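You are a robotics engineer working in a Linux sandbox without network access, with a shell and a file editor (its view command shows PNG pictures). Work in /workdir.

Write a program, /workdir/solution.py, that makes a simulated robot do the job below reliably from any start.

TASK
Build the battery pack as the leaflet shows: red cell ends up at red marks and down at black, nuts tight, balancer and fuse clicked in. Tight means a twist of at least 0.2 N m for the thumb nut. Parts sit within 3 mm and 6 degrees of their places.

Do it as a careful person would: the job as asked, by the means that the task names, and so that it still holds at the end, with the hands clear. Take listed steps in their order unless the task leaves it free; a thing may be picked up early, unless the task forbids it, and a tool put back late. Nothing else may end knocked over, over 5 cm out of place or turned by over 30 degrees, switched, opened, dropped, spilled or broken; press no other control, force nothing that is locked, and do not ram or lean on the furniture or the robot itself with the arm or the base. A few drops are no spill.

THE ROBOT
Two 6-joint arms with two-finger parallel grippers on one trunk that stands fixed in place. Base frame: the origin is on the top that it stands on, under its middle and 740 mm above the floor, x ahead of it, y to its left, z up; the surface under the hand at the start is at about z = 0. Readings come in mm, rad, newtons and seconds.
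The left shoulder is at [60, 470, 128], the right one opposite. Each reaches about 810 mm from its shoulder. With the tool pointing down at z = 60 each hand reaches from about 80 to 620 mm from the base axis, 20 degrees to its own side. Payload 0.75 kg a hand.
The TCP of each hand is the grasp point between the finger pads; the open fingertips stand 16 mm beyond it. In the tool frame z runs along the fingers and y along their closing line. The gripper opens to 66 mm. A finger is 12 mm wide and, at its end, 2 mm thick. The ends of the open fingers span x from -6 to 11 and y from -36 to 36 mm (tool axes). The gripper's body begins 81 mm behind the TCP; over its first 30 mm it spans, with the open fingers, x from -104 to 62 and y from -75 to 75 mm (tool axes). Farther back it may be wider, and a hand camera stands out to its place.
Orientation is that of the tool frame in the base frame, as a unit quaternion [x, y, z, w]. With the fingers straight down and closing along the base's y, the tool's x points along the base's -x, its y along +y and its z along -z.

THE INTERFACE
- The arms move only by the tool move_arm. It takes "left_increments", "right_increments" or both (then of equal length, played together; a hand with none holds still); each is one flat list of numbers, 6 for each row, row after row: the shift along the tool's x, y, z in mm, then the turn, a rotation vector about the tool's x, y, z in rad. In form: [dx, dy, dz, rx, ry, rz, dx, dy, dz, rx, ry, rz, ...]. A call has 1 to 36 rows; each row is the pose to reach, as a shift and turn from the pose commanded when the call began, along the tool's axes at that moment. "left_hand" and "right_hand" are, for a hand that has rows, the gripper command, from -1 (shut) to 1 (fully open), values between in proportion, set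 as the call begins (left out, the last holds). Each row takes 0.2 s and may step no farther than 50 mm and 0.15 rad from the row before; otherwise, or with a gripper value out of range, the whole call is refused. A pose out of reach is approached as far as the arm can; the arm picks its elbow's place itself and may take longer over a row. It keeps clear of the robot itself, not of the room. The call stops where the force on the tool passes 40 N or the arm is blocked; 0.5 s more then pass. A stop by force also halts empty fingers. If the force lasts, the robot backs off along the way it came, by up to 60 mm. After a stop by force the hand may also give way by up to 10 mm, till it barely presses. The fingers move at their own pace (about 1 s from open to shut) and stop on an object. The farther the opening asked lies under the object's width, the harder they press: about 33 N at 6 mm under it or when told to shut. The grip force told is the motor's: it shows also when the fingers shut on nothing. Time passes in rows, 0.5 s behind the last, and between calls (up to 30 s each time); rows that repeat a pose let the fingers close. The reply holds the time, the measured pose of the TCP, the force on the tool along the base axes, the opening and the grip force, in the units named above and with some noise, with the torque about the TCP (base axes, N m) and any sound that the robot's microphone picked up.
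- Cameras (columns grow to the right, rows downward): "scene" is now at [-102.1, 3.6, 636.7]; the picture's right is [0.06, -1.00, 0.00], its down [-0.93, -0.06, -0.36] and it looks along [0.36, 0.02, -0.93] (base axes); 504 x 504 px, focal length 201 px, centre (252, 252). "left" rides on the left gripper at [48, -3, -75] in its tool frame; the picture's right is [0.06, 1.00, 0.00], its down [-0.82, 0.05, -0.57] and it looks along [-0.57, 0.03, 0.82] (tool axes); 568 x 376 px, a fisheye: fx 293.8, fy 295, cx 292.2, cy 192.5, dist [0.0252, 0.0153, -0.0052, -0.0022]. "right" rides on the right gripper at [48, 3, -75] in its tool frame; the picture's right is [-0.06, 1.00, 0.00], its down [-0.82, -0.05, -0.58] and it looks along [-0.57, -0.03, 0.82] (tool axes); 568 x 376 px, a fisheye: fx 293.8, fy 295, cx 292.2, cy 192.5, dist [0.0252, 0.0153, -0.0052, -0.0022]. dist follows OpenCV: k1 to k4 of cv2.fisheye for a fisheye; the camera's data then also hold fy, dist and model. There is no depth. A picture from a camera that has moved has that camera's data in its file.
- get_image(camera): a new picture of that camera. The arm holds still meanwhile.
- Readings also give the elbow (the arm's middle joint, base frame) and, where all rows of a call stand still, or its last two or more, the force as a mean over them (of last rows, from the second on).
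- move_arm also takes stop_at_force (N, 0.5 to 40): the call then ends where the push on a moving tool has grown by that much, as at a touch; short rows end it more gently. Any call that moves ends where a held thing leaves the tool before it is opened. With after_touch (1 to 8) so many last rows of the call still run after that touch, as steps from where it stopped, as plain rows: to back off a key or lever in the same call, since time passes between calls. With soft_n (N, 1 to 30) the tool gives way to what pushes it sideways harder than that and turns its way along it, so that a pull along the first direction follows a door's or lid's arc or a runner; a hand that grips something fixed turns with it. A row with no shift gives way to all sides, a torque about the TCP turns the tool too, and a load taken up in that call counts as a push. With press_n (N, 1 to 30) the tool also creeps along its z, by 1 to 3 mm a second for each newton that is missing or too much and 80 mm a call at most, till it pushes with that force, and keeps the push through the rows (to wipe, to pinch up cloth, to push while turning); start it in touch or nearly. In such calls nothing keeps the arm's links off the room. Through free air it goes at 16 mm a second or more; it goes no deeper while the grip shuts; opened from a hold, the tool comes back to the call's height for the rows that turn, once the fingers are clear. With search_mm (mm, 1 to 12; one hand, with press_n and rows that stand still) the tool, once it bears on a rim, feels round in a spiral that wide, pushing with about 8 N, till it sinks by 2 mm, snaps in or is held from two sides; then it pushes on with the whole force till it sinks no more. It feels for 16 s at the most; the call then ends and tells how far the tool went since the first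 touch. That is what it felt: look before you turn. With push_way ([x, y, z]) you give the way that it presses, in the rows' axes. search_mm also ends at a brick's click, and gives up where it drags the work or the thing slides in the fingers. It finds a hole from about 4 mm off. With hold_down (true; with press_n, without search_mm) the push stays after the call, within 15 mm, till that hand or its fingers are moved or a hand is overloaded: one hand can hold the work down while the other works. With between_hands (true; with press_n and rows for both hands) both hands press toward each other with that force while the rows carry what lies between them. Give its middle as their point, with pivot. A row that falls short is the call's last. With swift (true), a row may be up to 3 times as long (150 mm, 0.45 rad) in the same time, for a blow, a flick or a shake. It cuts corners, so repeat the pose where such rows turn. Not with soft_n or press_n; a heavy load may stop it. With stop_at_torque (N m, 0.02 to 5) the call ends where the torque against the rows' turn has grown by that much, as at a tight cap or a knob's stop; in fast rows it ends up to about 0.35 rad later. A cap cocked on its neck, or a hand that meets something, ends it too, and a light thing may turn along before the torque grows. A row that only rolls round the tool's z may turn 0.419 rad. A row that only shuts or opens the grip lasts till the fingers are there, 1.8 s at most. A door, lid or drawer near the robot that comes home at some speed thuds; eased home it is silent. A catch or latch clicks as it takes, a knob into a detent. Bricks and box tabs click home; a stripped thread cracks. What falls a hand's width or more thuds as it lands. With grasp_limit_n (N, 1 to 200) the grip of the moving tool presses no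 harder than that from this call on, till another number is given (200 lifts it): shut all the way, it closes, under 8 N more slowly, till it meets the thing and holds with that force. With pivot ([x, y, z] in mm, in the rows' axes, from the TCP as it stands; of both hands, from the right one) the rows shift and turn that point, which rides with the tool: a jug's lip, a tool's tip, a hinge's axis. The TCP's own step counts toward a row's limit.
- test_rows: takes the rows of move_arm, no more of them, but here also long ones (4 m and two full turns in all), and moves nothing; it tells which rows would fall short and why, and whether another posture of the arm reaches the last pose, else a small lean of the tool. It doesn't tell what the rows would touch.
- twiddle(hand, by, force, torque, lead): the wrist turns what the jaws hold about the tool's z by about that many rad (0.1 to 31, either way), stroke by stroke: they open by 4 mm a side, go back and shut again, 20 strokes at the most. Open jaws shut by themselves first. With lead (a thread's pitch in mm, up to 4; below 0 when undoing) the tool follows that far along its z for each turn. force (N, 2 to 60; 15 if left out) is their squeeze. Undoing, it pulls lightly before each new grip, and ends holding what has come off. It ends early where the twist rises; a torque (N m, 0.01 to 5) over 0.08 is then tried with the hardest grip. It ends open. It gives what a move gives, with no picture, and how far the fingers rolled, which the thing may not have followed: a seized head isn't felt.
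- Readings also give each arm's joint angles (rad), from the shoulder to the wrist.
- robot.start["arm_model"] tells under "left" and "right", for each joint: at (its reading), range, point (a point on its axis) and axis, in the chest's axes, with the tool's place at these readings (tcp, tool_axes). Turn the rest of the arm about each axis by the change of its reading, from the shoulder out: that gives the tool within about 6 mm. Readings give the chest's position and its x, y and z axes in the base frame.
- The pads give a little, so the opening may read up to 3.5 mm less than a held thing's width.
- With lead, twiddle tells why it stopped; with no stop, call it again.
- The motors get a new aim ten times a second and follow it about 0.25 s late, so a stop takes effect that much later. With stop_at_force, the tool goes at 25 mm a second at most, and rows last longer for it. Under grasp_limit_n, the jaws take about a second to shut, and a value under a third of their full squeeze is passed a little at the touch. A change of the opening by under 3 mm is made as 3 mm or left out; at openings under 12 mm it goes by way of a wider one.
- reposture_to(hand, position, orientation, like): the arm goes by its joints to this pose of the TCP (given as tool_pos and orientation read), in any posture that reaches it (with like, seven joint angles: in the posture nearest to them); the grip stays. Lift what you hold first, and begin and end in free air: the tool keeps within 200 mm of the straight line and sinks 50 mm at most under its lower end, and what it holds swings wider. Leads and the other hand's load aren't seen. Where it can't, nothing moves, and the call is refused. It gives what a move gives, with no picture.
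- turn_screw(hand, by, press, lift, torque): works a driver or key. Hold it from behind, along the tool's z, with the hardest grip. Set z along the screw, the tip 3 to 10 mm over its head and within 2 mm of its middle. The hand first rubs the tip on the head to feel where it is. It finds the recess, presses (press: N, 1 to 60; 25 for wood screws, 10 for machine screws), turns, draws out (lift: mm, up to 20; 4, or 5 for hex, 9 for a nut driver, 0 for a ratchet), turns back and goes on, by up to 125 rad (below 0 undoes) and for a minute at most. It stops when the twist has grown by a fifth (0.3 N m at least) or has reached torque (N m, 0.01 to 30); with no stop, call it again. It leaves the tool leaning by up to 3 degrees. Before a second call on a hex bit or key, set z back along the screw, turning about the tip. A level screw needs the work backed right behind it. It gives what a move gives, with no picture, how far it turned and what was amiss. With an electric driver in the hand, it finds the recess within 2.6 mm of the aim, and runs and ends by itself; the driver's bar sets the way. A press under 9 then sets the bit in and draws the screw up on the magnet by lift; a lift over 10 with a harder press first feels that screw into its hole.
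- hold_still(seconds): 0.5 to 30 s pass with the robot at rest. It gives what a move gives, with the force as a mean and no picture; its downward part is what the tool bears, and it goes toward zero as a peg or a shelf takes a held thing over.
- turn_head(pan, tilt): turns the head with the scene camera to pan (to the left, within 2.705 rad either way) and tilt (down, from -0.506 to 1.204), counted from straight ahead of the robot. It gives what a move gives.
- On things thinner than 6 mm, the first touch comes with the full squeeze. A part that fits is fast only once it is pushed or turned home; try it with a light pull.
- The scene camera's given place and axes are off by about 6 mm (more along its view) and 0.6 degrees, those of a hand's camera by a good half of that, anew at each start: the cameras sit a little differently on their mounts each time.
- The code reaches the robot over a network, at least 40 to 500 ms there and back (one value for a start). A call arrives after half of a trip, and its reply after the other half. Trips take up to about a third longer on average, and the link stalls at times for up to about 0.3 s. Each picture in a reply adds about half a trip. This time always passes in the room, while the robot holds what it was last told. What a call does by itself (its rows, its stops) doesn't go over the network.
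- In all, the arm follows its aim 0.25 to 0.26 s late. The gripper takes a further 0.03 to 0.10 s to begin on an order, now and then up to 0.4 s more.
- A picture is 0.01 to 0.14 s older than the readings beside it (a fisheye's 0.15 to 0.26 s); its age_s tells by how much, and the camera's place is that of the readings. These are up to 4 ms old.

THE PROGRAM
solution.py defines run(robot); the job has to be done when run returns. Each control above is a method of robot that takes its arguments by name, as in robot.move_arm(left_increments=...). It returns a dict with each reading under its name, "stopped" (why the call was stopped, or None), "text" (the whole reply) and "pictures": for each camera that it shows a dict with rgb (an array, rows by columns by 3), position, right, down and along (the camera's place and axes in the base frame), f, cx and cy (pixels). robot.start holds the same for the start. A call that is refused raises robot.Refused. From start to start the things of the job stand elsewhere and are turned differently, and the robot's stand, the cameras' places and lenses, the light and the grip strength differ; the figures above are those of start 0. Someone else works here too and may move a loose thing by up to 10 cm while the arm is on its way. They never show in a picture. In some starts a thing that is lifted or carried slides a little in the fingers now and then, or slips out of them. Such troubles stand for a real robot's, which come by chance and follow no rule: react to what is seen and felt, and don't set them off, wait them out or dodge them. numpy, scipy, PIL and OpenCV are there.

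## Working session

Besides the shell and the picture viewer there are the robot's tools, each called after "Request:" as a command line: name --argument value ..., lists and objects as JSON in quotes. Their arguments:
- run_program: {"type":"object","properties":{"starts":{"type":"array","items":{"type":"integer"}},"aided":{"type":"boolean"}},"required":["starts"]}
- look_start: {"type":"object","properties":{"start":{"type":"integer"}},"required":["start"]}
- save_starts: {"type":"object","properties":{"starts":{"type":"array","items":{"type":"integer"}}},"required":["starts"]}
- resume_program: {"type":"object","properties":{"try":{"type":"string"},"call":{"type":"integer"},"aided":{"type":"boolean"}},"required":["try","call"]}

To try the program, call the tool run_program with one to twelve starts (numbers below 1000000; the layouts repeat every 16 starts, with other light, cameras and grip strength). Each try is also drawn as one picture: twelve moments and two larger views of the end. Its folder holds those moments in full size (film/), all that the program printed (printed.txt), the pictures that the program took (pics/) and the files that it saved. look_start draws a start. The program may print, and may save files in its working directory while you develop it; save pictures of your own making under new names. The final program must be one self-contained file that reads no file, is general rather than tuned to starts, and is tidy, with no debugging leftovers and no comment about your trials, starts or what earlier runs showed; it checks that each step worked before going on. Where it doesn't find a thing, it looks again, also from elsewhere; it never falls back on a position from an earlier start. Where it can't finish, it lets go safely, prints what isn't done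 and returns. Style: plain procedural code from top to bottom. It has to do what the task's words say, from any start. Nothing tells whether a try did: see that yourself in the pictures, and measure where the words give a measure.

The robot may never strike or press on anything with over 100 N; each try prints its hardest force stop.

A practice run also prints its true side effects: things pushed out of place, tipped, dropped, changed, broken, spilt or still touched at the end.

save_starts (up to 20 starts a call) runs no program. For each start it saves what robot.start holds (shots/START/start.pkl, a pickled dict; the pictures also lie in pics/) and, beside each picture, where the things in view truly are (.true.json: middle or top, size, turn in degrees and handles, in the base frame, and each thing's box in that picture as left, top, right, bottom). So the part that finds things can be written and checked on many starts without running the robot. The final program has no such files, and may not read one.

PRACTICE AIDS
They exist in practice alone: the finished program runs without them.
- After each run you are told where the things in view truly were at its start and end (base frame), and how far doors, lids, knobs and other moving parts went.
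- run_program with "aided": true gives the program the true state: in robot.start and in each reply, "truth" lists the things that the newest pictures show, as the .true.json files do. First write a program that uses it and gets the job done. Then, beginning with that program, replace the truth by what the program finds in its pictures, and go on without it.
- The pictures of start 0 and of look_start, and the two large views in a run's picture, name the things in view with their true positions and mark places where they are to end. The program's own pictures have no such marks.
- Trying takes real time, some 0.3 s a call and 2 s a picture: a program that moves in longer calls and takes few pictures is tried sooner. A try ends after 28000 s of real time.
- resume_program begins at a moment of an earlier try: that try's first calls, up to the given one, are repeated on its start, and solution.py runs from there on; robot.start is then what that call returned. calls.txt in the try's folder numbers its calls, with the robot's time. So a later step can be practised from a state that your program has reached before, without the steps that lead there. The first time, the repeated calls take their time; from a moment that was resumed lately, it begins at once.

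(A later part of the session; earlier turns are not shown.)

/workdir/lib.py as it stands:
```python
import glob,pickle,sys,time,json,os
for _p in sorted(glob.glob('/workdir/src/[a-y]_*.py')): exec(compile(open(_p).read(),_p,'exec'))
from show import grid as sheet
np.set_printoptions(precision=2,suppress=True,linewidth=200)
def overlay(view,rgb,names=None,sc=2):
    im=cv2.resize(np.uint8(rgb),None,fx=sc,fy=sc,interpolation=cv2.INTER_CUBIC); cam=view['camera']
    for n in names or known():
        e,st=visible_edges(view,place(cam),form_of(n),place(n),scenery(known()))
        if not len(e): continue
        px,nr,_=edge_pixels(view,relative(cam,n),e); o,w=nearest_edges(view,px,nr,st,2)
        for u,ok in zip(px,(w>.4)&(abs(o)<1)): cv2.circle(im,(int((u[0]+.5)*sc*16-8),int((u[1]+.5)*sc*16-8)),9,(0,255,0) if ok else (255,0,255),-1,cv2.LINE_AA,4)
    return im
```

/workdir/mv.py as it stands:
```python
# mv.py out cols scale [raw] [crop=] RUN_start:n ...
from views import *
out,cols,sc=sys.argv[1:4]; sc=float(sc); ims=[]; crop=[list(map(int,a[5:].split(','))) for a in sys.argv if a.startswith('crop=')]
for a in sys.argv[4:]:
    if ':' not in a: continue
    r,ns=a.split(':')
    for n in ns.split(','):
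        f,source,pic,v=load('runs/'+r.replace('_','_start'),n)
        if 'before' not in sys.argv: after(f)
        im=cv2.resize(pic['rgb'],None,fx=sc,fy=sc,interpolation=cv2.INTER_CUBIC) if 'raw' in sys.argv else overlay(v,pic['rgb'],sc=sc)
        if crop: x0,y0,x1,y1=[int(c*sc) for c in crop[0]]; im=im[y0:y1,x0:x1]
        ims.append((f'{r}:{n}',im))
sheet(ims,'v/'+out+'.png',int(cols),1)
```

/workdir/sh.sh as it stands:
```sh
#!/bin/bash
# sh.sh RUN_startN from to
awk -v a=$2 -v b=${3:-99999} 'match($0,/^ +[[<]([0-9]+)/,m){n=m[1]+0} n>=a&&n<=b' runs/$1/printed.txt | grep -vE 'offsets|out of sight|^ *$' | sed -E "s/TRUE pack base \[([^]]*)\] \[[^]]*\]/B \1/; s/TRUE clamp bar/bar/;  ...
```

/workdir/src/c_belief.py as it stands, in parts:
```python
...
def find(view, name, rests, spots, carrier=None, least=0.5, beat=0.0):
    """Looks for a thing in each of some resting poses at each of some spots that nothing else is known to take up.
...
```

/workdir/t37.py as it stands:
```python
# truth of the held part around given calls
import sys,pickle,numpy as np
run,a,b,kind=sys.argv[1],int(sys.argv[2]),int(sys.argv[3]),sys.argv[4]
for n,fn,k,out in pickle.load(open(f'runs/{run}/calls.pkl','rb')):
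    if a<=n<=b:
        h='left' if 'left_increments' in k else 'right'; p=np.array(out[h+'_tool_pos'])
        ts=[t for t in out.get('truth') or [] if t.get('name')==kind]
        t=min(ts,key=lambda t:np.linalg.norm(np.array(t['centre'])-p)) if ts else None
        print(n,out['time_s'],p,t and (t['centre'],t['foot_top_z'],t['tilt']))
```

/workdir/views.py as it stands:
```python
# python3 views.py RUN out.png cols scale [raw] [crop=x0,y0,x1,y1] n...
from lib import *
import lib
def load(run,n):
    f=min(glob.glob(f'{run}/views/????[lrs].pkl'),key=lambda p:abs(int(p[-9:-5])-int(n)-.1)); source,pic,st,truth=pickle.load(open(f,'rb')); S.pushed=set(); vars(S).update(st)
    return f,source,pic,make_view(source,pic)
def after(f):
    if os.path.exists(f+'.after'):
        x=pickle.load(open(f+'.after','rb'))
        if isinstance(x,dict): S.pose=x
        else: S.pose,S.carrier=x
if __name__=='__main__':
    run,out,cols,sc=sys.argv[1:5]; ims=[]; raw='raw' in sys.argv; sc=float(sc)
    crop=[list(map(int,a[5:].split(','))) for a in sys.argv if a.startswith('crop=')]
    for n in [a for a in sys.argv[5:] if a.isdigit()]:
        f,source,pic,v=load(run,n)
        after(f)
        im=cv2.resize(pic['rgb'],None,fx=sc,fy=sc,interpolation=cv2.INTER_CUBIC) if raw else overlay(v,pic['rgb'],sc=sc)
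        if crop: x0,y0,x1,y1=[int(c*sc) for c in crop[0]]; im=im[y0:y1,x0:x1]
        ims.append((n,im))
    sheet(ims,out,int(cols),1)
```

```bash
cd /workdir; grep -an 'Setback\|^--- 1[12]\|== mark' runs/031_start59/printed.txt | tail -12; sed -n 577,1491p runs/031_start59/printed.txt | grep -aE '^ +\[|Setback' | head -40 | cut -c1-150
```

```text
442:== mark 7 call 255 t=516.6 real=1324
484:== mark 8 call 278 t=553.3 real=1399
528:== mark 9 call 303 t=592.8 real=1488
576:== mark 10 call 330 t=633.2 real=1597
577:--- 11 nut
650:Setback: the nut 1 isn't where it was
1401:Setback: the nut 1 isn't found
1489:== mark 11 call 503 t=1337.8 real=2770
1491:--- 12 nut
1579:Setback: the nut 2 slipped out
2330:Setback: the nut 2 isn't found
3129:Setback: the nut 2 isn't found
   [331] move r r18 {'right_hand': 0.2666666666666666} t=639.5 p=[304.8, -343.7, 85.8] F=[0.5, 1.3, 3.9] gap=41.8  
   [333] move r r4  t=641.7 p=[300.9, -344.5, 44.7] F=[2.2, 0.4, 4.2] gap=41.8  
   [335] move r r2  t=643.3 p=[301.2, -344.6, 47.2] F=[6.1, 4.5, -0.4] gap=41.8  
   [336] move r r5  t=644.9 p=[299.2, -345.3, 27.6] F=[1.2, 0.0, 3.4] gap=41.8  
   [337] move r r2 {'right_hand': -1.0} t=646.3 p=[298.3, -345.4, 26.5] F=[-3.2, -3.0, 4.0] gap=24.5  
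   [338] move r r5  t=647.9 p=[297.6, -345.5, 51.5] F=[-0.5, -0.6, -5.5] gap=24.5  
   [339] move r r4  t=649.3 p=[296.5, -346.2, 148.1] F=[-0.3, -0.8, -5.9] gap=24.5  
   [341] move r r17  t=654.1 p=[193.4, -1.8, 153.9] F=[-3.9, -14.2, -3.1] gap=24.5  
   [343] move r r3  t=656.8 p=[202.5, -5.5, 138.7] F=[4.4, 15.8, 1.3] gap=24.5  
   [345] move r r2  t=658.7 p=[197.8, -5.3, 137.3] F=[4.3, 14.7, 1.0] gap=24.5  
   [346] move r r2  t=659.7 p=[199.4, -5.8, 138.0] F=[1.5, 4.3, -3.1] gap=24.5  
   [347] move r r4  t=661.1 p=[199.7, -5.8, 133.3] F=[-2.9, -10.9, -2.4] gap=24.5  
   [348] move r r3  t=662.3 p=[198.6, -4.4, 130.5] F=[1.3, 2.2, 3.4] gap=24.5  
   [350] move r r3  t=664.5 p=[197.8, -3.8, 139.7] F=[0.9, 1.7, -4.2] gap=24.5  
   [351] move r r6  t=666.4 p=[200.7, -5.9, 162.3] F=[-0.7, -2.5, -6.8] gap=24.5  
   [353] move r r4  t=669.2 p=[199.1, -4.6, 141.9] F=[2.2, 1.8, 3.4] gap=24.5  
   [355] move r r2  t=670.9 p=[198.6, -5.3, 137.6] F=[5.1, 15.1, 1.1] gap=24.5  
   [356] move r r4  t=672.2 p=[198.6, -5.2, 133.3] F=[-0.3, -1.0, 1.7] gap=24.5  
   [357] move r r2  t=673.2 p=[198.1, -5.6, 129.9] F=[0.4, 5.2, 6.0] gap=24.5  
   [359] move r r2 {'right_hand': 0.045454545454545414} t=676.8 p=[198.2, -5.6, 129.9] F=[1.4, 3.4, 0.5] gap=34.2  
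   [360] move r r5  t=678.4 p=[198.3, -6.7, 174.8] F=[-1.2, -0.5, -5.2] gap=34.2  
   [362] move r r17  t=684.2 p=[226.6, -381.2, 202.2] F=[3.8, 3.1, 3.7] gap=34.2  
   [363] move l r18 {'left_hand': 0.2666666666666666} t=688.5 p=[205.1, -3.3, 172.6] F=[-3.8, 15.1, -4.6] gap=41.4  
Setback: the nut 1 isn't where it was
   [365] move l r18  t=694.8 p=[237.9, 389.0, 200.1] F=[4.5, -4.5, 2.4] gap=41.4  
   [366] move r r22 {'right_hand': 1.0} t=699.8 p=[219.8, -48.0, 236.2] F=[-6.7, -13.7, -6.9] gap=65.9  
   [368] move r r17 {'right_hand': 1.0} t=705.6 p=[139.0, -107.1, 223.7] F=[1.8, 10.5, 3.8] gap=65.9  
   [370] move r r16 {'right_hand': 1.0} t=731.4 p=[223.8, -16.6, 198.0] F=[-7.1, -14.4, -6.9] gap=65.9  
   [372] move r r15 {'right_hand': 1.0} t=753.7 p=[162.1, -95.9, 222.9] F=[3.5, 10.7, 4.4] gap=65.9  
   [374] move r r17 {'right_hand': 1.0} t=781.8 p=[265.3, -95.8, 201.0] F=[-8.1, -10.5, -4.6] gap=65.9  
   [376] move r r17  t=805.0 p=[230.2, -380.6, 205.6] F=[4.1, 3.5, 3.3] gap=65.9  
   [377] move l r23 {'left_hand': 1.0} t=810.3 p=[168.4, 86.6, 221.0] F=[-0.7, 10.3, -3.2] gap=65.9  
   [379] move l r7 {'left_hand': 1.0} t=835.5 p=[161.7, 67.3, 230.4] F=[-0.1, 10.8, -5.5] gap=65.9  
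   [381] move l r15 {'left_hand': 1.0} t=846.8 p=[223.3, 61.4, 207.1] F=[-6.7, 10.3, -4.1] gap=65.9  
   [383] move l r8 {'left_hand': 1.0} t=856.7 p=[269.0, 90.4, 201.7] F=[6.3, -11.1, 2.2] gap=65.9  
   [385] move l r18  t=879.3 p=[236.3, 388.5, 201.3] F=[4.5, -3.3, 4.5] gap=65.9  
   [386] move r r16 {'right_hand': 1.0} t=883.2 p=[342.5, -92.4, 213.8] F=[-7.1, -11.2, -4.8] gap=65.9  
   [388] move r r16 {'right_hand': 1.0} t=889.6 p=[400.9, -162.0, 204.9] F=[-13.4, -9.7, -5.4] gap=65.9  
   [390] move r r18  t=896.8 p=[228.7, -381.2, 205.2] F=[3.5, 3.0, 3.7] gap=65.9  
   [391] move l r16 {'left_hand': 1.0} t=900.7 p=[346.1, 88.9, 216.9] F=[-7.0, 13.0, -6.5] gap=65.9  
```

```bash
cd /workdir; export OMP_NUM_THREADS=1; W=170 bash sh.sh 031_start59 356 370 | grep -v FIND | head -50; python3 mv.py a 3 0.9 031_59:190,358,361,364,367,371; python3 t37.py 031_start59 340 367 'thumb nut' | cut -c1-220
```

```text
 [356] r r4 t=672.2 p=[198.6, -5.2, 133.3] F=[-0.3, -1, 1.7] gap=24.5 
 [357] r r2 t=673.2 p=[198.1, -5.6, 129.9] F=[0.4, 5.2, 6] gap=24.5 
 <358> base: 0.57 step [-0.1 -0.3 -0. -0.1 -0. 0. ] 
 <358> bar: 0.82 step [-0. -0. -0.1 0.1 0. -0. ] 
 <358> nut 1: 0.70 step [-0.5 -0.1 0.6 -0.4 0.7 0.1] 
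 [359] r r2 {h: 0.045} t=676.8 p=[198.2, -5.6, 129.9] F=[1.4, 3.4, 0.5] gap=34.2 
 [360] r r5 t=678.4 p=[198.3, -6.7, 174.8] F=[-1.2, -0.5, -5.2] gap=34.2 
 <361> base: 0.61 step [ 0.5 1.5 0.8 0.3 -0.1 0. ] 
 <361> bar: 0.90 step [ 0.2 -0.3 0.7 0. -0. 0.1] 
 <361> nut 1: 0.62 step [-0.6 0.8 -0.5 1.2 -0.4 0. ] 
 [362] r r17 t=684.2 p=[226.6, -381.2, 202.2] F=[3.8, 3.1, 3.7] gap=34.2 
 [363] l r18 {h: 0.266} t=688.5 p=[205.1, -3.3, 172.6] F=[-3.8, 15.1, -4.6] gap=41.4 
 <364> base: 0.98 step [-0.5 -3.1 1. -0.4 -0. -0.5] 
 <364> bar: 0.99 step [ 0.3 0.5 -0.2 0. -0.4 0.1] 
 <364> nut 1: 0.28 NOT SEEN step [ 0. 0. 0. 0. 0. -0.] 
 <364> nut 1: 0.48 NOT SEEN step [ 0. 0. 0. 0. 0. -0.] 
Setback: the nut 1 isn't where it was
 [365] l r18 t=694.8 p=[237.9, 389, 200.1] F=[4.5, -4.5, 2.4] gap=41.4 
 [366] r r22 {h: 1.0} t=699.8 p=[219.8, -48, 236.2] F=[-6.7, -13.7, -6.9] gap=65.9 
 <367> base: 0.95 step [ 0.9 2.6 -2. 0.1 -0. -0.3] 
 <367> nut 1: 0.38 NOT SEEN step [-0. 0. 0. -0. 0. 0.] 
 [368] r r17 {h: 1.0} t=705.6 p=[139, -107.1, 223.7] F=[1.8, 10.5, 3.8] gap=65.9 
 <369> base: 0.87 step [ 0.5 0.8 -0.6 -0.2 -0.1 0.1] 
 [370] r r16 {h: 1.0} t=731.4 p=[223.8, -16.6, 198] F=[-7.1, -14.4, -6.9] gap=65.9 
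341 654.1 [193.4  -1.8 153.9] ([194.0, -1.0, 140.0], [133.0, 148.0], 2)
343 656.8 [202.5  -5.5 138.7] ([203.0, -5.0, 125.0], [118.0, 132.0], 1)
345 658.7 [197.8  -5.3 137.3] ([198.0, -4.0, 123.0], [116.0, 131.0], 1)
346 659.7 [199.4  -5.8 138. ] ([200.0, -5.0, 124.0], [117.0, 132.0], 1)
347 661.1 [199.7  -5.8 133.3] ([200.0, -5.0, 120.0], [112.0, 127.0], 1)
348 662.3 [198.6  -4.4 130.5] ([199.0, -4.0, 117.0], [109.0, 124.0], 1)
350 664.5 [197.8  -3.8 139.7] ([199.0, -3.0, 126.0], [119.0, 133.0], 1)
351 666.4 [200.7  -5.9 162.3] ([201.0, -5.0, 148.0], [141.0, 156.0], 0)
353 669.2 [199.1  -4.6 141.9] ([200.0, -4.0, 128.0], [121.0, 135.0], 1)
355 670.9 [198.6  -5.3 137.6] ([199.0, -5.0, 124.0], [116.0, 131.0], 1)
356 672.2 [198.6  -5.2 133.3] ([199.0, -5.0, 119.0], [112.0, 127.0], 1)
357 673.2 [198.1  -5.6 129.9] ([199.0, -5.0, 116.0], [109.0, 123.0], 0)
359 676.8 [198.2  -5.6 129.9] ([199.0, -5.0, 116.0], [109.0, 123.0], 0)
360 678.4 [198.3  -6.7 174.8] ([199.0, -5.0, 116.0], [109.0, 123.0], 0)
362 684.2 [ 226.6 -381.2  202.2] ([278.0, -399.0, 15.0], [8.0, 22.0], 0)
363 688.5 [205.1  -3.3 172.6] ([199.0, -5.0, 116.0], [109.0, 123.0], 0)
365 694.8 [237.9 389.  200.1] ([199.0, -5.0, 116.0], [109.0, 123.0], 0)
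366 699.8 [219.8 -48.  236.2] ([199.0, -5.0, 116.0], [109.0, 123.0], 0)
```

View /workdir/v/a.png

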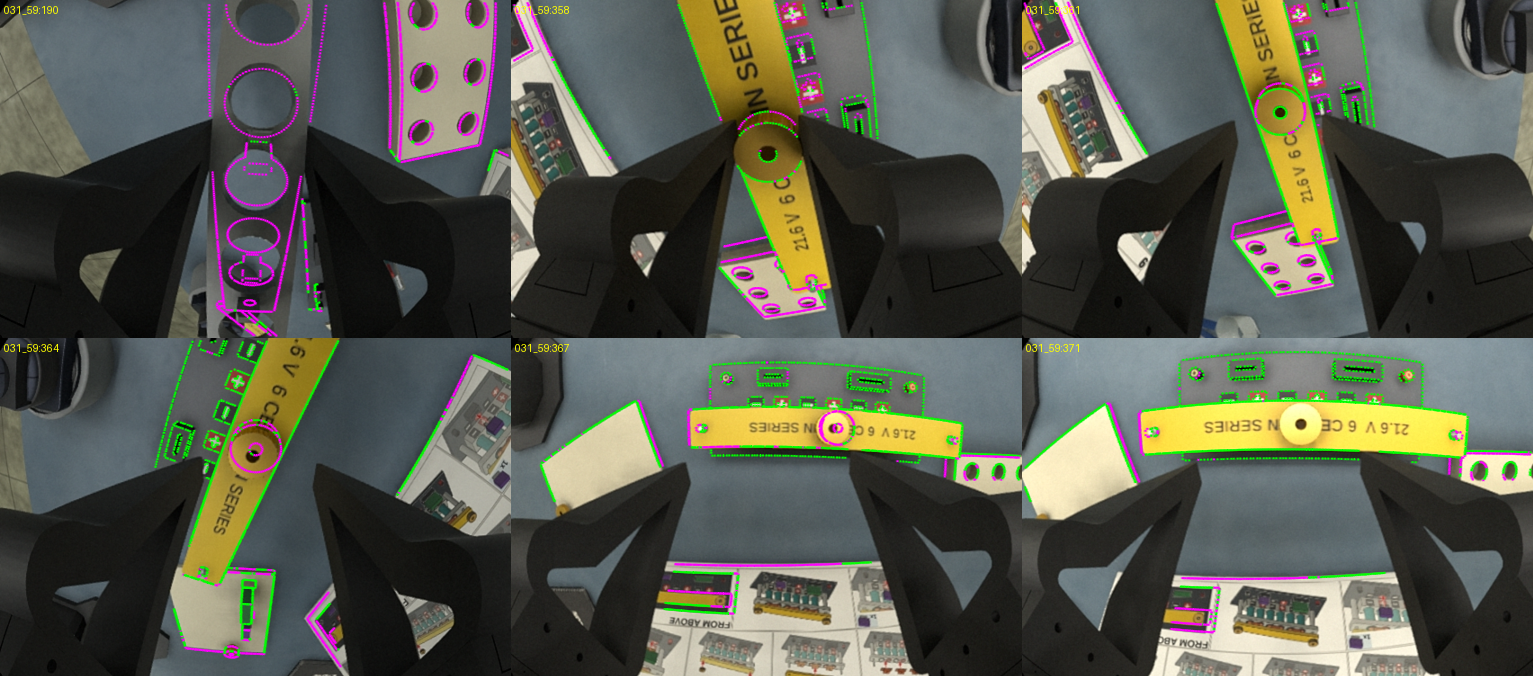

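```bash
cd /workdir; export OMP_NUM_THREADS=1; W=190 bash sh.sh 031_start59 513 540 | grep -v FIND | head -70; python3 t37.py 031_start59 512 540 'thumb nut' | cut -c1-120
```

```text
 [513] r r5 t=1358.5 p=[278.9, -399.5, 53.9] F=[-0.2, 0.1, -6.2] gap=24.8 
 [514] r r4 t=1359.9 p=[277.9, -398.3, 151.2] F=[-1.1, -0.2, -6.8] gap=24.8 
 <515> nut 2: 0.66 step [-0.4 -0.1 0.9 -0.1 -2.1 -0. ] 
 [516] r r18 t=1365 p=[193.8, -106.6, 156.9] F=[-3.7, -9.8, -3] gap=24.8 
 <517> base: 0.64 step [ 2.9 0.9 5.7 0.5 -0.5 0.5] 
 <517> frame: 0.42 NOT SEEN step [-0. 0. 0. 0. -0. -0.] 
 <517> bar: 0.71 step [-0.2 -0.3 0.9 -0. -0.6 -0.6] 
 <517> nut 2: 0.91 step [-0.2 0.1 0.3 -0.1 1.4 0. ] 
 [518] r r3 t=1368.5 p=[191.9, -104.9, 147.8] F=[4.6, 10.7, 1.2] gap=24.8 
 <519> base: 0.64 step [-0.5 0.4 0.5 0.1 0. 0.1] 
 <519> frame: 0.49 NOT SEEN step [ 0. 0. 0. 0. -0. -0.] 
 <519> bar: 0.72 step [ 0.1 -0.5 -0.1 0.1 -0. -0.1] 
 <519> nut 2: 0.87 step [-0. -0. 0. -0.1 0. 0. ] 
 [520] r r2 t=1370.1 p=[192.5, -107, 144] F=[4.2, 9.8, 1.4] gap=24.8 
 [521] r r4 t=1371.5 p=[194, -107.3, 138.1] F=[0.2, -0.9, 6.9] gap=24.8 
 [522] r r2 t=1372.5 p=[194.2, -107.2, 138.1] F=[-4.4, -6.1, 3.3] gap=24.8 
 <523> base: 0.60 step [ 0.1 -0. 0.3 0. -0.1 0.1] 
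 <523> frame: 0.47 NOT SEEN step [ 0. 0. 0. -0. -0. 0.] 
 <523> bar: 0.63 step [-0.1 -0.1 -0.1 0. -0.1 -0. ] 
 <523> nut 2: 0.78 step [-0. 0. 0.1 -0.2 0.1 0. ] 
 [524] r r3 t=1374.8 p=[195.8, -108.9, 146.2] F=[-1.3, -0.4, -6.6] gap=24.8 
 [525] r r6 t=1376.7 p=[193.3, -108.4, 168.5] F=[-1.1, -0.1, -5] gap=24.8 
 <526> base: 0.61 step [ 0.8 0.5 0.5 0.1 -0.2 0. ] 
 <526> frame: 0.47 NOT SEEN step [ 0. 0. 0. -0. 0. 0.] 
 <526> bar: 0.71 step [ 0.1 0. 0.2 -0. -0.1 -0.1] 
 <526> nut 2: 0.88 step [ 0. -0.1 -0. -0.2 -0.2 -0. ] 
 [527] r r4 t=1379.4 p=[193.7, -106.3, 146.4] F=[1.1, 1.8, 4.5] gap=24.8 
 <528> base: 0.66 step [-0.4 0.2 0.4 0.1 0. 0. ] 
 <528> frame: 0.47 NOT SEEN step [ 0. 0. 0. 0. -0. -0.] 
 <528> bar: 0.63 step [-0.1 -0.1 -0.2 0. -0. -0. ] 
 <528> nut 2: 0.88 step [-0.1 0. 0.1 -0. 0.1 0. ] 
 [529] r r2 t=1381.1 p=[191.8, -106.5, 145.3] F=[3.6, 11.2, 0.6] gap=24.8 
 [530] r r2 t=1382 p=[192.6, -106.6, 145.5] F=[2.9, 10, 0.9] gap=24.8 
 [531] r r4 t=1383.4 p=[194.3, -107, 138.4] F=[-1, 1.5, 3.8] gap=24.8 
 [532] r r2 t=1384.4 p=[194.4, -106.9, 138.2] F=[1, 0, 8] gap=24.8 
 <533> base: 0.58 step [-0. -0.2 0. -0. -0. 0. ] 
 <533> frame: 0.46 NOT SEEN step [ 0. 0. 0. 0. -0. 0.] 
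 <533> bar: 0.63 step [ 0. -0. 0. 0. -0. -0.] 
 <533> nut 2: 0.78 step [ 0. 0.1 0. -0. 0.1 0. ] 
 [534] r r3 t=1387 p=[194.1, -107.9, 147.3] F=[0.3, 0, -5.5] gap=24.8 
 [535] r r6 t=1388.9 p=[193.1, -108, 170.3] F=[0, -0.6, -6.2] gap=24.8 
 <536> base: 0.65 step [ 0.2 0.3 0.4 0.1 -0.1 0. ] 
 <536> frame: 0.47 NOT SEEN step [-0. -0. 0. -0. 0. -0.] 
 <536> bar: 0.74 step [ 0.1 -0.1 0.1 0. -0. -0.1] 
 <536> nut 2: 0.90 step [-0.1 -0. 0.1 -0.1 0. -0. ] 
 [537] r r4 t=1391.7 p=[193.1, -106.3, 146.3] F=[0.7, 1, 3.1] gap=24.8 
 <538> base: 0.63 step [ 0. -0. 0.1 0. -0. 0. ] 
 <538> frame: 0.46 NOT SEEN step [-0. 0. 0. 0. 0. -0.] 
 <538> bar: 0.66 step [-0.1 -0.1 -0.4 -0. -0. -0. ] 
 <538> nut 2: 0.91 step [ 0. -0. -0.1 -0.1 0.1 -0. ] 
 [539] r r2 t=1393.4 p=[193, -106.7, 145.9] F=[4.2, 10.4, 1.1] gap=24.8 
 [540] r r2 t=1394.4 p=[192.1, -106.6, 146.2] F=[3.5, 8.8, 0.8] gap=24.8 
512 1356.9 [ 280.  -399.2   28.4] ([278.0, -399.0, 15.0], [8.0, 22.0], 0)
513 1358.5 [ 278.9 -399.5   53.9] ([277.0, -400.0, 41.0], [34.0, 48.0], 0)
514 1359.9 [ 277.9 -398.3  151.2] ([276.0, -398.0, 138.0], [131.0, 145.0], 1)
516 1365.0 [ 193.8 -106.6  156.9] ([193.0, -110.0, 142.0], [134.0, 150.0], 3)
518 1368.5 [ 191.9 -104.9  147.8] ([191.0, -108.0, 133.0], [126.0, 140.0], 1)
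520 1370.1 [ 192.5 -107.   144. ] ([192.0, -109.0, 129.0], [122.0, 136.0], 1)
521 1371.5 [ 194.  -107.3  138.1] ([194.0, -110.0, 123.0], [116.0, 131.0], 1)
522 1372.5 [ 194.2 -107.2  138.1] ([194.0, -110.0, 123.0], [116.0, 131.0], 0)
524 1374.8 [ 195.8 -108.9  146.2] ([195.0, -112.0, 132.0], [125.0, 139.0], 0)
525 1376.7 [ 193.3 -108.4  168.5] ([193.0, -111.0, 154.0], [147.0, 161.0], 0)
527 1379.4 [ 193.7 -106.3  146.4] ([193.0, -109.0, 132.0], [124.0, 139.0], 0)
529 1381.1 [ 191.8 -106.5  145.3] ([191.0, -109.0, 130.0], [123.0, 138.0], 1)
530 1382.0 [ 192.6 -106.6  145.5] ([192.0, -109.0, 131.0], [123.0, 138.0], 2)
531 1383.4 [ 194.3 -107.   138.4] ([194.0, -110.0, 124.0], [116.0, 131.0], 1)
532 1384.4 [ 194.4 -106.9  138.2] ([194.0, -110.0, 123.0], [116.0, 131.0], 1)
534 1387.0 [ 194.1 -107.9  147.3] ([194.0, -111.0, 132.0], [125.0, 139.0], 1)
535 1388.9 [ 193.1 -108.   170.3] ([193.0, -110.0, 155.0], [148.0, 163.0], 1)
537 1391.7 [ 193.1 -106.3  146.3] ([193.0, -109.0, 131.0], [124.0, 139.0], 1)
539 1393.4 [ 193.  -106.7  145.9] ([192.0, -109.0, 131.0], [124.0, 138.0], 2)
540 1394.4 [ 192.1 -106.6  146.2] ([192.0, -109.0, 131.0], [124.0, 139.0], 2)
```

```bash
cd /workdir; export OMP_NUM_THREADS=1; W=250 bash sh.sh 031_start59 541 552 | grep -v 'FIND\|frame:\|bar:' | head -40; python3 t37.py 031_start59 541 552 'thumb nut' | cut -c1-120; python3 mv.py a 3 0.9 031_59:543,547,549,551,553,555
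```

```text
 [541] r r2 t=1395.4 p=[191.8, -107.3, 144] F=[0, 0.4, 3.1] gap=24.8 
 [542] r r2 t=1396.4 p=[193.4, -107.8, 143.3] F=[-2.1, -8.7, -2.8] gap=24.8 
 [543] r r2 t=1397.3 p=[191.8, -107.6, 144.7] F=[1, 0, -3] gap=24.8 
 [544] r r2 t=1398.3 p=[191.8, -107.3, 145.7] F=[0.7, 2.4, -4.4] gap=24.8 
 [545] r r4 t=1399.7 p=[191.6, -106.1, 138.4] F=[-3.4, -6.4, -1.2] gap=24.5 
 [546] r r2 t=1400.7 p=[192, -105.8, 137.5] F=[0.6, 0.8, 3.4] gap=24.5 
 <547> base: 0.61 step [-0.4 -0.2 0. -0. 0. 0. ] 
 <547> nut 2: 0.78 step [ 0.5 0. 0. 0.1 -0. 0. ] 
 [548] r r3 t=1403.1 p=[191.6, -106.9, 139.8] F=[-1.8, -1.2, -18.5] gap=24.5 
 [549] r r6 t=1405 p=[194.4, -108.3, 174.3] F=[-0.8, -1.9, 0.2] gap=0 stopped in row 4 (right hand): the held thing left the tool; the commanded pose is now the measured one stopped in row 4 (right hand): the held thing left the tool; the commanded p
Setback: the nut 2 slipped out
 [550] r r22 {h: 1.0} t=1410.9 p=[212.9, -113.5, 240.8] F=[-5.5, -9.7, -5.5] gap=65.9 
 <551> base: 0.96 step [ 2.7 2.3 0.3 0.2 -0.2 -0.3] 
 <551> parts tray: 0.74 step [ 0.5 0.5 -1.9 0.2 -0.1 0. ] 
 <551> nut 2: 0.27 NOT SEEN step [-0. 0. 0. -0. 0. 0.] 
 [552] r r19 {h: 1.0} t=1417.1 p=[118.6, -124.4, 223.4] F=[2.5, 9.5, 4.4] gap=65.9 
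541 1395.4 [ 191.8 -107.3  144. ] ([191.0, -110.0, 129.0], [122.0, 136.0], 2)
542 1396.4 [ 193.4 -107.8  143.3] ([193.0, -110.0, 129.0], [121.0, 136.0], 2)
543 1397.3 [ 191.8 -107.6  144.7] ([191.0, -110.0, 130.0], [123.0, 137.0], 2)
544 1398.3 [ 191.8 -107.3  145.7] ([191.0, -110.0, 131.0], [123.0, 138.0], 2)
545 1399.7 [ 191.6 -106.1  138.4] ([191.0, -108.0, 124.0], [116.0, 131.0], 1)
546 1400.7 [ 192.  -105.8  137.5] ([192.0, -108.0, 123.0], [115.0, 130.0], 1)
548 1403.1 [ 191.6 -106.9  139.8] ([192.0, -108.0, 122.0], [115.0, 129.0], 0)
549 1405.0 [ 194.4 -108.3  174.3] ([191.0, -108.0, 122.0], [115.0, 129.0], 0)
550 1410.9 [ 212.9 -113.5  240.8] ([191.0, -108.0, 122.0], [115.0, 129.0], 0)
552 1417.1 [ 118.6 -124.4  223.4] ([191.0, -108.0, 122.0], [115.0, 129.0], 0)
```

```bash
cd /workdir; export OMP_NUM_THREADS=1; python3 mv.py a 3 0.9 raw 031_59:523,547,551,553,555,557; cat views.py; sed -n 1,400p src/a_geometry.py
```

```text
# python3 views.py RUN out.png cols scale [raw] [crop=x0,y0,x1,y1] n...
from lib import *
import lib
def load(run,n):
    f=min(glob.glob(f'{run}/views/????[lrs].pkl'),key=lambda p:abs(int(p[-9:-5])-int(n)-.1)); source,pic,st,truth=pickle.load(open(f,'rb')); S.pushed=set(); vars(S).update(st)
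    return f,source,pic,make_view(source,pic)
def after(f):
    if os.path.exists(f+'.after'):
        x=pickle.load(open(f+'.after','rb'))
        if isinstance(x,dict): S.pose=x
        else: S.pose,S.carrier=x
if __name__=='__main__':
    run,out,cols,sc=sys.argv[1:5]; ims=[]; raw='raw' in sys.argv; sc=float(sc)
    crop=[list(map(int,a[5:].split(','))) for a in sys.argv if a.startswith('crop=')]
    for n in [a for a in sys.argv[5:] if a.isdigit()]:
        f,source,pic,v=load(run,n)
        after(f)
        im=cv2.resize(pic['rgb'],None,fx=sc,fy=sc,interpolation=cv2.INTER_CUBIC) if raw else overlay(v,pic['rgb'],sc=sc)
        if crop: x0,y0,x1,y1=[int(c*sc) for c in crop[0]]; im=im[y0:y1,x0:x1]
        ims.append((n,im))
    sheet(ims,out,int(cols),1)
import itertools
from types import SimpleNamespace

import cv2
import numpy as np
from scipy.spatial.transform import Rotation

S = SimpleNamespace()
HANDS = ("left", "right")
UP = np.array([0.0, 0.0, 1.0])
DEG = np.pi / 180


class Setback(Exception):
    """A step went wrong: why, and which thing, if any, has to be looked for."""

    def __init__(self, why, lost=None):
        super().__init__(why)
        self.lost = lost


# ---------------------------------------------------------------- poses (4 x 4, mm and rad)

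def pose(shift=(0, 0, 0), turn=(0, 0, 0)):
    T = np.eye(4)
    T[:3, :3] = cv2.Rodrigues(np.array(turn, float))[0]
    T[:3, 3] = shift
    return T


def flat(x, y, z, yaw=0.0):
    return pose((x, y, z), (0, 0, yaw))


def inverse(T):
    return np.linalg.inv(T)


def apply(T, points):
    return np.asarray(points, float) @ T[:3, :3].T + T[:3, 3]


def turn_of(T):
    return Rotation.from_matrix(T[:3, :3]).as_rotvec()


def yaw_of(T):
    return np.arctan2(T[1, 0], T[0, 0])


def wrap(angle, period=2 * np.pi):
    return (angle + period / 2) % period - period / 2


def unit(v):
    return v / (np.linalg.norm(v, axis=-1, keepdims=True) + 1e-12)


def shifted(T, by):
    return pose(by) @ T


def between(A, B, share):
    T = A @ pose(turn=share * turn_of(inverse(A) @ B))
    T[:3, 3] = A[:3, 3] + share * (B[:3, 3] - A[:3, 3])
    return T


def apart(A, B):
    """Shift and turn, along the base axes, that take pose A to pose B."""
    return np.r_[B[:3, 3] - A[:3, 3], turn_of(B @ inverse(A))]


def moved(T, step):
    M = pose(turn=step[3:]) @ T
    M[:3, 3] = T[:3, 3] + step[:3]
    return M


# ---------------------------------------------------------------- shapes made of boxes and rods

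def box(x, y, z, colour, holes=(), bevel=0.0):
    """Spans along x, y and z; holes (x, y, radius) go through along z, and begin under their bevel."""
    return dict(low=np.array([x[0], y[0], z[0]], float), high=np.array([x[1], y[1], z[1]], float),
                colour=colour, holes=holes, bevel=bevel)


def rod(x, y, radius, z, colour):
    return dict(box(around(x, 2 * radius), around(y, 2 * radius), z, colour), rod=np.array([x, y, radius, *z], float))


def around(middle, size):
    return middle - size / 2, middle + size / 2


def line_points(a, b, spacing=1.0):
    count = max(1, int(round(np.linalg.norm(b - a) / spacing)) - 2)
    share = (np.arange(count) + 1.5) / (count + 2)
    return np.c_[a + np.outer(share, b - a), np.tile(unit(b - a), (count, 1))]


def circle_points(x, y, radius, z):
    a = np.linspace(0, 2 * np.pi, max(16, int(6.3 * radius)), endpoint=False)
    return np.c_[x + radius * np.cos(a), y + radius * np.sin(a), np.full(len(a), z), -np.sin(a), np.cos(a), 0 * a]


def shape(solids):
    """Adds points along all edges (place and direction) to a list of solids."""
    edges = []
    for s in solids:
        if "rod" in s:
            x, y, radius, z0, z1 = s["rod"]
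            edges += [circle_points(x, y, radius, z) for z in ((z0, z1) if z1 - z0 > 0.5 else (z1,))]
            continue
        low, high = s["low"], s["high"]
        levels = [(a, b) if b - a > 0.5 else (b,) for a, b in zip(low, high)]
        for i, j, k in ((0, 1, 2), (1, 2, 0), (2, 0, 1)):
            for u in levels[j] if len(levels[i]) == 2 else ():
                for v in levels[k]:
                    a, b = low.copy(), high.copy()
                    a[[j, k]] = b[[j, k]] = u, v
                    edges.append(line_points(a, b))
        edges += [circle_points(*hole, high[2] - s["bevel"]) for hole in s["holes"]]
    boxes = np.array([(s["low"], s["high"]) for s in solids])
    return dict(solids=solids, edges=np.vstack(edges), boxes=boxes, low=boxes.min((0, 1)) - 1, high=boxes.max((0, 1)) + 1)


def corners_of(boxes):
    return np.vstack([np.where(pick, boxes[:, 0], boxes[:, 1]) for pick in np.ndindex(2, 2, 2)])


def room_between(boxes, points):
    """How far the nearest point stays outside the boxes (below 0: inside)."""
    return np.maximum(boxes[:, None, 0] - points, points - boxes[:, None, 1]).max(2).min(initial=1000)


def cross_box(low, high, eye, rays):
    a, b = (low - eye) / rays, (high - eye) / rays
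    near = np.minimum(a, b)
    return near, near.max(1), np.maximum(a, b).min(1)


def cross_tube(x, y, radius, eye, rays):
    ox, oy = eye[0] - x, eye[1] - y
    a = rays[:, 0] ** 2 + rays[:, 1] ** 2
    b = ox * rays[:, 0] + oy * rays[:, 1]
    square = b * b - a * (ox * ox + oy * oy - radius * radius)
    root = np.sqrt(np.maximum(square, 0))
    return np.where(square > 0, (-b - root) / a, np.inf), (-b + root) / a


def cast_solid(solid, eye, rays):
    """How far each ray goes before it meets the solid, and the surface's normal there."""
    normal = np.zeros_like(rays)
    if "rod" in solid:
        x, y, radius, z0, z1 = solid["rod"]
        near, far = cross_tube(x, y, radius, eye, rays)
        a, b = (z0 - eye[2]) / rays[:, 2], (z1 - eye[2]) / rays[:, 2]
        t, far = np.maximum(near, np.minimum(a, b)), np.minimum(far, np.maximum(a, b))
        t[(t >= far) | (t < 0)] = np.inf
        side = np.isfinite(t) & (t == near)
        normal[:, 2] = -np.sign(rays[:, 2]) * ~side
        normal[side, :2] = (eye[:2] + t[side, None] * rays[side, :2] - (x, y)) / radius
        return t, normal
    near, t, far = cross_box(solid["low"], solid["high"], eye, rays)
    face = near.argmax(1)
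    normal[np.arange(len(t)), face] = -np.sign(rays[np.arange(len(t)), face])
    t[(t >= far) | (t < 0)] = np.inf
    rim = t + solid["bevel"] / np.abs(rays[:, 2])
    for x, y, radius in solid["holes"]:
        enter, wall = cross_tube(x, y, radius, eye, rays)
        inside = (enter < rim) & (rim < wall) & (face == 2)
        t[inside] = np.where(wall < far, wall, np.inf)[inside]
        normal[inside] = -UP
    return t, normal


def cast(things, eye, rays):
    """Distance and colour of what each ray meets among the (shape, pose) pairs or on the table.
    There are three colours: in light from above, in the hand's shadow, where metal is dark, and where metal glares."""
    depth = np.where(rays[:, 2] < 0, -(eye[2] + 2) / np.minimum(rays[:, 2], -1e-6), 1e6)
    colour = np.tile(np.outer((1, 0.6, 1), TABLE), (len(rays), 1, 1))
    for form, T in things:
        own_eye, own_rays = apply(inverse(T), eye), rays @ T[:3, :3] + 1e-9
        _, near, far = cross_box(form["low"], form["high"], own_eye, own_rays)
        some = np.flatnonzero((near < far) & (near < depth) & (far > 0))
        for solid in form["solids"] if len(some) else ():
            t, normal = cast_solid(solid, own_eye, own_rays[some])
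            nearer = t < depth[some]
            if nearer.any():
                rise = normal[nearer] @ T[2, :3]
                depth[some[nearer]] = t[nearer]
                lit, own = 0.64 + np.where(rise > 0, 0.36, 0.16) * rise, np.array(solid["colour"])
                looks = (own, 0.35 * own, WOOD) if solid["colour"] in METALS else (own, own, own)
                colour[some[nearer]] = np.c_[lit, 0.75 - 0.15 * abs(rise), lit][..., None] * np.array(looks)
    return depth, colour


# ---------------------------------------------------------------- cameras

def to_pixels(lens, points):
    """Pixels of points that are given in the camera's frame."""
    off = np.hypot(points[..., 0], points[..., 1]) + 1e-9
    if "dist" in lens:
        a = np.minimum(np.arctan2(off, points[..., 2]), 1.5)
        scale = a * np.polyval(np.r_[lens["dist"][::-1], 1], a * a) / off
    else:
        scale = 1 / np.maximum(points[..., 2], 1.0)
    return np.stack([lens["f"] * scale * points[..., 0] + lens["cx"] - 0.5,
                     lens.get("fy", lens["f"]) * scale * points[..., 1] + lens["cy"] - 0.5], -1)


def to_rays(lens, pixels):
    """Unit rays, in the camera's frame, through pixels."""
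    xy = (np.asarray(pixels, float) + 0.5 - (lens["cx"], lens["cy"])) / (lens["f"], lens.get("fy", lens["f"]))
    if "dist" not in lens:
        return unit(np.c_[xy, np.ones(len(xy))])
    a = off = np.linalg.norm(xy, axis=1) + 1e-9
    for _ in range(5):
        a = off / np.polyval(np.r_[lens["dist"][::-1], 1], a * a)
    return np.c_[xy * (np.sin(a) / off)[:, None], np.cos(a)]


def pick_up(image, pixels):
    """The image's values at pixels (an array of rows by columns by 2)."""
    return cv2.remap(image, pixels.astype(np.float32), None, cv2.INTER_LINEAR, borderMode=cv2.BORDER_REPLICATE)


def is_free(view, pixels):
    """Which pixels lie in the picture and off the fingers."""
    columns, rows = np.clip(np.round(pixels), 0, np.array(view["free"].shape[::-1]) - 1).astype(int).T
    return view["free"][rows, columns] > 0


def visible_edges(view, eye_pose, form, T, things, most=500):
    """Points on the edges of a thing that the camera should see, with the step in colour across each."""
    eye = eye_pose[:3, 3]
    own_eye = apply(inverse(T), eye)
    edges = [form["edges"]]
    for x, y, radius, z0, z1 in [s["rod"] for s in form["solids"] if "rod" in s]:
        toward = own_eye[:2] - (x, y)
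        if z1 - z0 > 2 and np.linalg.norm(toward) > 1.2 * radius:
            for a in np.arctan2(toward[1], toward[0]) + np.array([-1, 1]) * np.arccos(radius / np.linalg.norm(toward)):
                foot = np.array([x + radius * np.cos(a), y + radius * np.sin(a), z0])
                edges.append(line_points(foot, foot + (z1 - z0) * UP))
    edges = np.vstack(edges)
    points = apply(T, edges[:, :3])
    reach = np.linalg.norm(points - eye, axis=1)
    across = np.cross(unit(points - eye), edges[:, 3:] @ T[:3, :3].T)
    length = np.linalg.norm(across, axis=1) * view["f"] / reach
    length *= is_free(view, to_pixels(view, apply(inverse(eye_pose), points)))
    keep = np.diff(np.floor(np.cumsum(length) / max(1.5, length.sum() / (3 * most))), prepend=0) > 0
    edges, points, reach, across = edges[keep], points[keep], reach[keep], unit(across[keep])
    if not len(edges):
        return edges, np.zeros((0, 3, 3))
    seen = [cast(things, eye, unit(points + across * (side * reach / view["f"])[:, None] - eye))
            for side in (-1.2, 1.2, -0.1, 0.1)]
    step = seen[1][1] - seen[0][1]
    keep = np.abs(np.minimum(seen[2][0], seen[3][0]) - reach) < 3 + reach / view["f"]
    size = (step[:, 0] ** 2).sum(1)
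    keep &= (size > 30 ** 2) & (((seen[3][1] - seen[2][1]) * step)[:, 0].sum(1) > 0.5 * size)
    return edges[keep], step[keep]


def edge_pixels(view, relative, edges):
    """For edge points of a thing at a pose relative to the camera: their pixels, the edges' normals in the
    picture, and how the pixels move with a small shift and turn of the thing along its own axes."""
    points = apply(relative, edges[:, :3])
    pixels = to_pixels(view, points)
    slope = (to_pixels(view, points[:, None] + 0.01 * relative[:3, :3].T) - pixels[:, None]).transpose(0, 2, 1) / 0.01
    along = unit(np.einsum("nij,nj->ni", slope, edges[:, 3:]))
    return pixels, np.c_[-along[:, 1], along[:, 0]], np.concatenate([slope, np.cross(edges[:, None, :3], slope)], 2)


def nearest_edges(view, pixels, normals, steps, span):
    """For each point, how far along its normal the picture has an edge with an expected step in colour,
    and how clear that edge is (0 to 1)."""
    offsets = np.arange(-span - 1.5, span + 1.51, 0.5)
    profile = pick_up(view["image"], pixels[:, None] + normals[:, None] * offsets[None, :, None])
    change = profile[:, 4:] - profile[:, :-4]
    offsets = offsets[2:-2]
    size = np.linalg.norm(steps, axis=2).mean(1)
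    strength = np.einsum("nsc,nlc->nsl", change, unit(steps)).max(2)
    likeness = np.clip(strength / (np.linalg.norm(change, axis=2) + 1), 0, 1)
    clear = np.clip(strength / (6 + 0.22 * size[:, None]), 0, 1) * np.clip((likeness - 0.4) / 0.4, 0, 1)
    peak = (strength[:, 1:-1] >= strength[:, :-2]) & (strength[:, 1:-1] > strength[:, 2:])
    merit = peak * clear[:, 1:-1] * np.sqrt(np.abs(strength[:, 1:-1])) / (1 + 2 * (offsets[1:-1] / span) ** 2)
    n, best = np.arange(len(pixels)), merit.argmax(1) + 1
    a, b, c = strength[n, best - 1], strength[n, best], strength[n, best + 1]
    fraction = np.clip((a - c) / np.minimum(2 * (a - 2 * b + c), -1e-6), -0.5, 0.5)
    return offsets[best] + 0.5 * fraction, clear[n, best] * (merit[n, best - 1] > 0)
```

View /workdir/v/a.png

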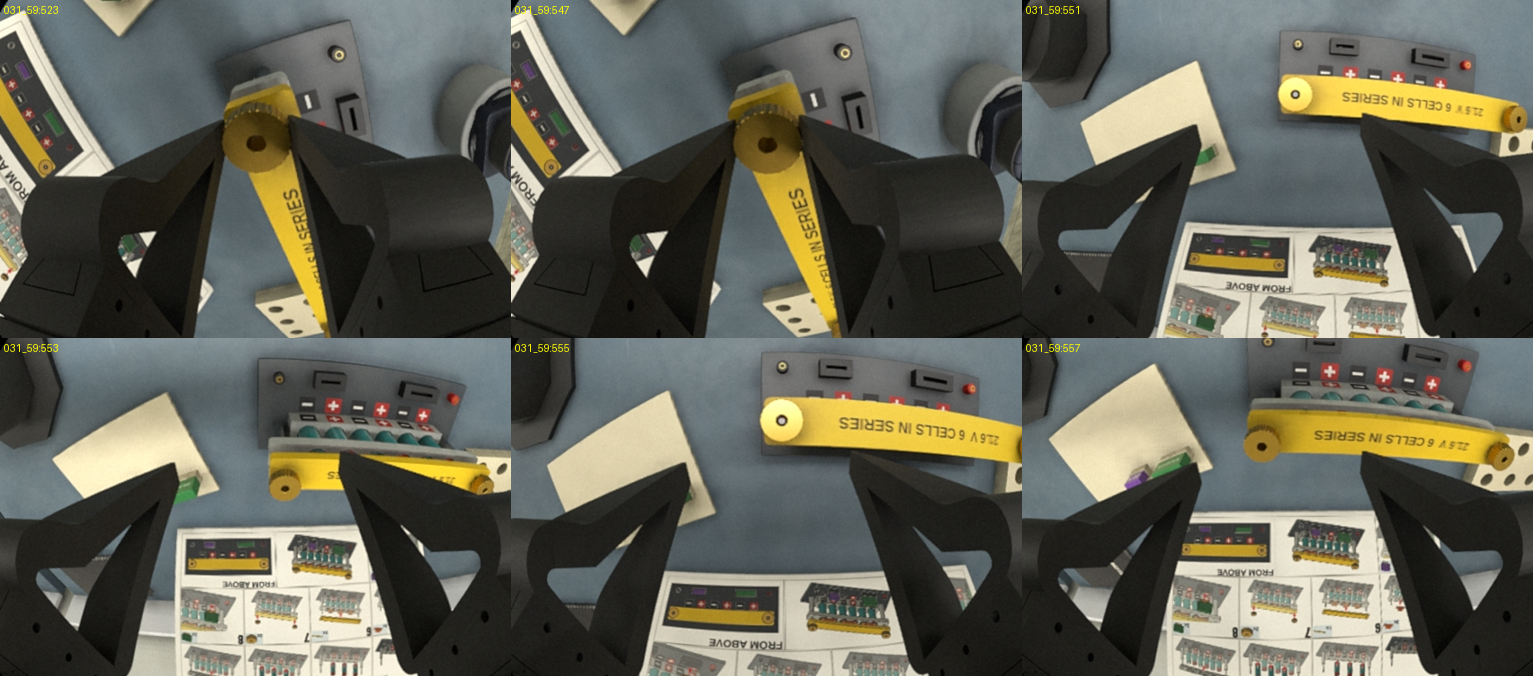

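```bash
cd /workdir; export OMP_NUM_THREADS=1; W=150 bash sh.sh 031_start59 552 561 | grep -v 'FIND nut 2 0 \|frame:\|bar:' | head -24; cat > t44.py <<'E'
# views in which a nut is believed on the base (relay or stud), with the shares logged
import glob,re,pickle,sys
from views import *
out=[]
for run in sorted(glob.glob('runs/03[01]_start*')+glob.glob('runs/029_start*')):
    txt=open(run+'/printed.txt',errors='ignore').read()
    a=txt.find('--- 11 nut'); b=txt.find('--- 13')
    if a<0: continue
    L=[]
    for m in re.finditer(r'<(\d+)> (nut \d): ([\d.]+) (NOT SEEN)?',txt[a:b if b>0 else None]):
        f=glob.glob(f'{run}/views/{int(m[1]):04d}?.pkl')
        if not f: continue
        st=pickle.load(open(f[0],'rb'))[2]
        if st['carrier'][m[2]]=='base': L.append(f"{m[1]}{f[0][-5]}:{m[3]}{'!' if m[4] else ''}"); out.append((run,int(m[1]),m[2]))
    if L: print(run[5:],' '.join(L))
pickle.dump(sorted(set(out)),open('/tmp/nutviews.pkl','wb'))
E
python3 t44.py
```

```text
 [552] r r19 {h: 1.0} t=1417.1 p=[118.6, -124.4, 223.4] F=[2.5, 9.5, 4.4] gap=65.9 
 <553> base: 0.78 step [ 1. 0.8 0.8 0.2 -0.2 0.1] 
 <553> parts tray: 0.75 step [-1.2 -0.1 0.3 0. -0. -0.2] 
 [554] r r18 {h: 1.0} t=1445.2 p=[219.2, -114.3, 200.4] F=[-4.1, -3.9, -1.8] gap=65.9 
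 <555> base: 0.94 step [-1. 0.8 0.4 0.1 0.3 0. ] 
 <555> parts tray: 0.70 step [ 0.6 0.1 -0.6 0.1 -0.1 0.1] 
 [556] r r16 {h: 1.0} t=1472 p=[161.2, -93, 220.6] F=[2.7, 11, 3.3] gap=65.9 
 <557> base: 0.88 step [ 0.7 0.1 1.1 0. -0.1 0.1] 
 <557> nut 2: 0.50 step [-2.7 3. 0. -0. -0. 11.1] 
 <557> FIND nut 2 2.799 [ 254.5 -134.2 -0. ] 
 <557> nut 2: 0.62 step [ 0. 0.3 1.2 -12.1 -0. -0. ] 
 <557> FIND nut 2 6.4 [ 258.6 -144.6 12.6] 
 [558] r r11 {h: 1.0} t=1500.8 p=[223, -142.8, 150] F=[2.5, 9, 1.2] gap=65.9 
 <559> base: 0.77 step [-0.8 -0.6 -0.9 -0.1 -0.2 0.2] 
 <559> parts tray: 0.66 step [-1.2 -0.1 -0. 0. 0.1 -0.2] 
 [560] r r17 {h: 1.0} t=1506.3 p=[280.2, -140.7, 146] F=[-7.8, -7.7, -2.7] gap=65.9 
 <561> base: 0.55 step [ 0.4 0. 0.6 -0. -0.2 -0. ] 
 <561> parts tray: 0.70 step [-0.6 0.7 -1.8 0.2 0. -0.1] 
030_start41 289r:0.55 292l:0.55 294l:0.48
030_start43 330r:0.64 333l:0.42 335l:0.50
030_start44 293r:0.59 296l:0.42 298l:0.46
030_start45 301r:0.60 304l:0.62 306l:0.57
030_start46 300r:0.66 303l:0.41 305l:0.45
030_start47 308r:0.51 311l:0.46 313l:0.51
030_start48 291r:0.53 294l:0.59 296l:0.53
030_start49 319r:0.53 322l:0.64 324l:0.56
030_start50 325r:0.63 328l:0.21! 328l:0.63 330l:0.47
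030_start51 317r:0.48 320l:0.45 322l:0.41 353l:0.22!
031_start52 373r:0.61 376l:0.55 378l:0.54
031_start53 336r:0.64 339l:0.48 341l:0.48
031_start54 379r:0.51 382l:0.63 384l:0.55
031_start55 373r:0.61 376l:0.59 378l:0.41
031_start56 372r:0.54 375l:0.53 377l:0.53
031_start57 341r:0.57 344l:0.52 346l:0.40
031_start58 370r:0.53 373l:0.51 375l:0.46
031_start59 361r:0.62 364l:0.28! 364l:0.48! 367r:0.38! 451l:0.48 453l:0.44
031_start60 328r:0.57 331l:0.58 333l:0.58
031_start61 350r:0.62 353l:0.54 355l:0.57
031_start62 332r:0.65 335l:0.49 337l:0.39
031_start63 358r:0.59 361l:0.55 363l:0.47
```

```bash
cd /workdir; export OMP_NUM_THREADS=1; python3 mv.py a 2 4 crop=210,60,350,190 before 031_59:364; cp v/a.png v/b.png; python3 mv.py a 2 4 raw crop=210,60,350,190 031_59:364,361; python3 - <<'E'
import cv2,numpy as np
a=cv2.imread('/workdir/v/a.png');b=cv2.imread('/workdir/v/b.png')
cv2.imwrite('/workdir/v/a.png',np.hstack([a,b[:,:560]]))
E
```

```text
(no output)
```

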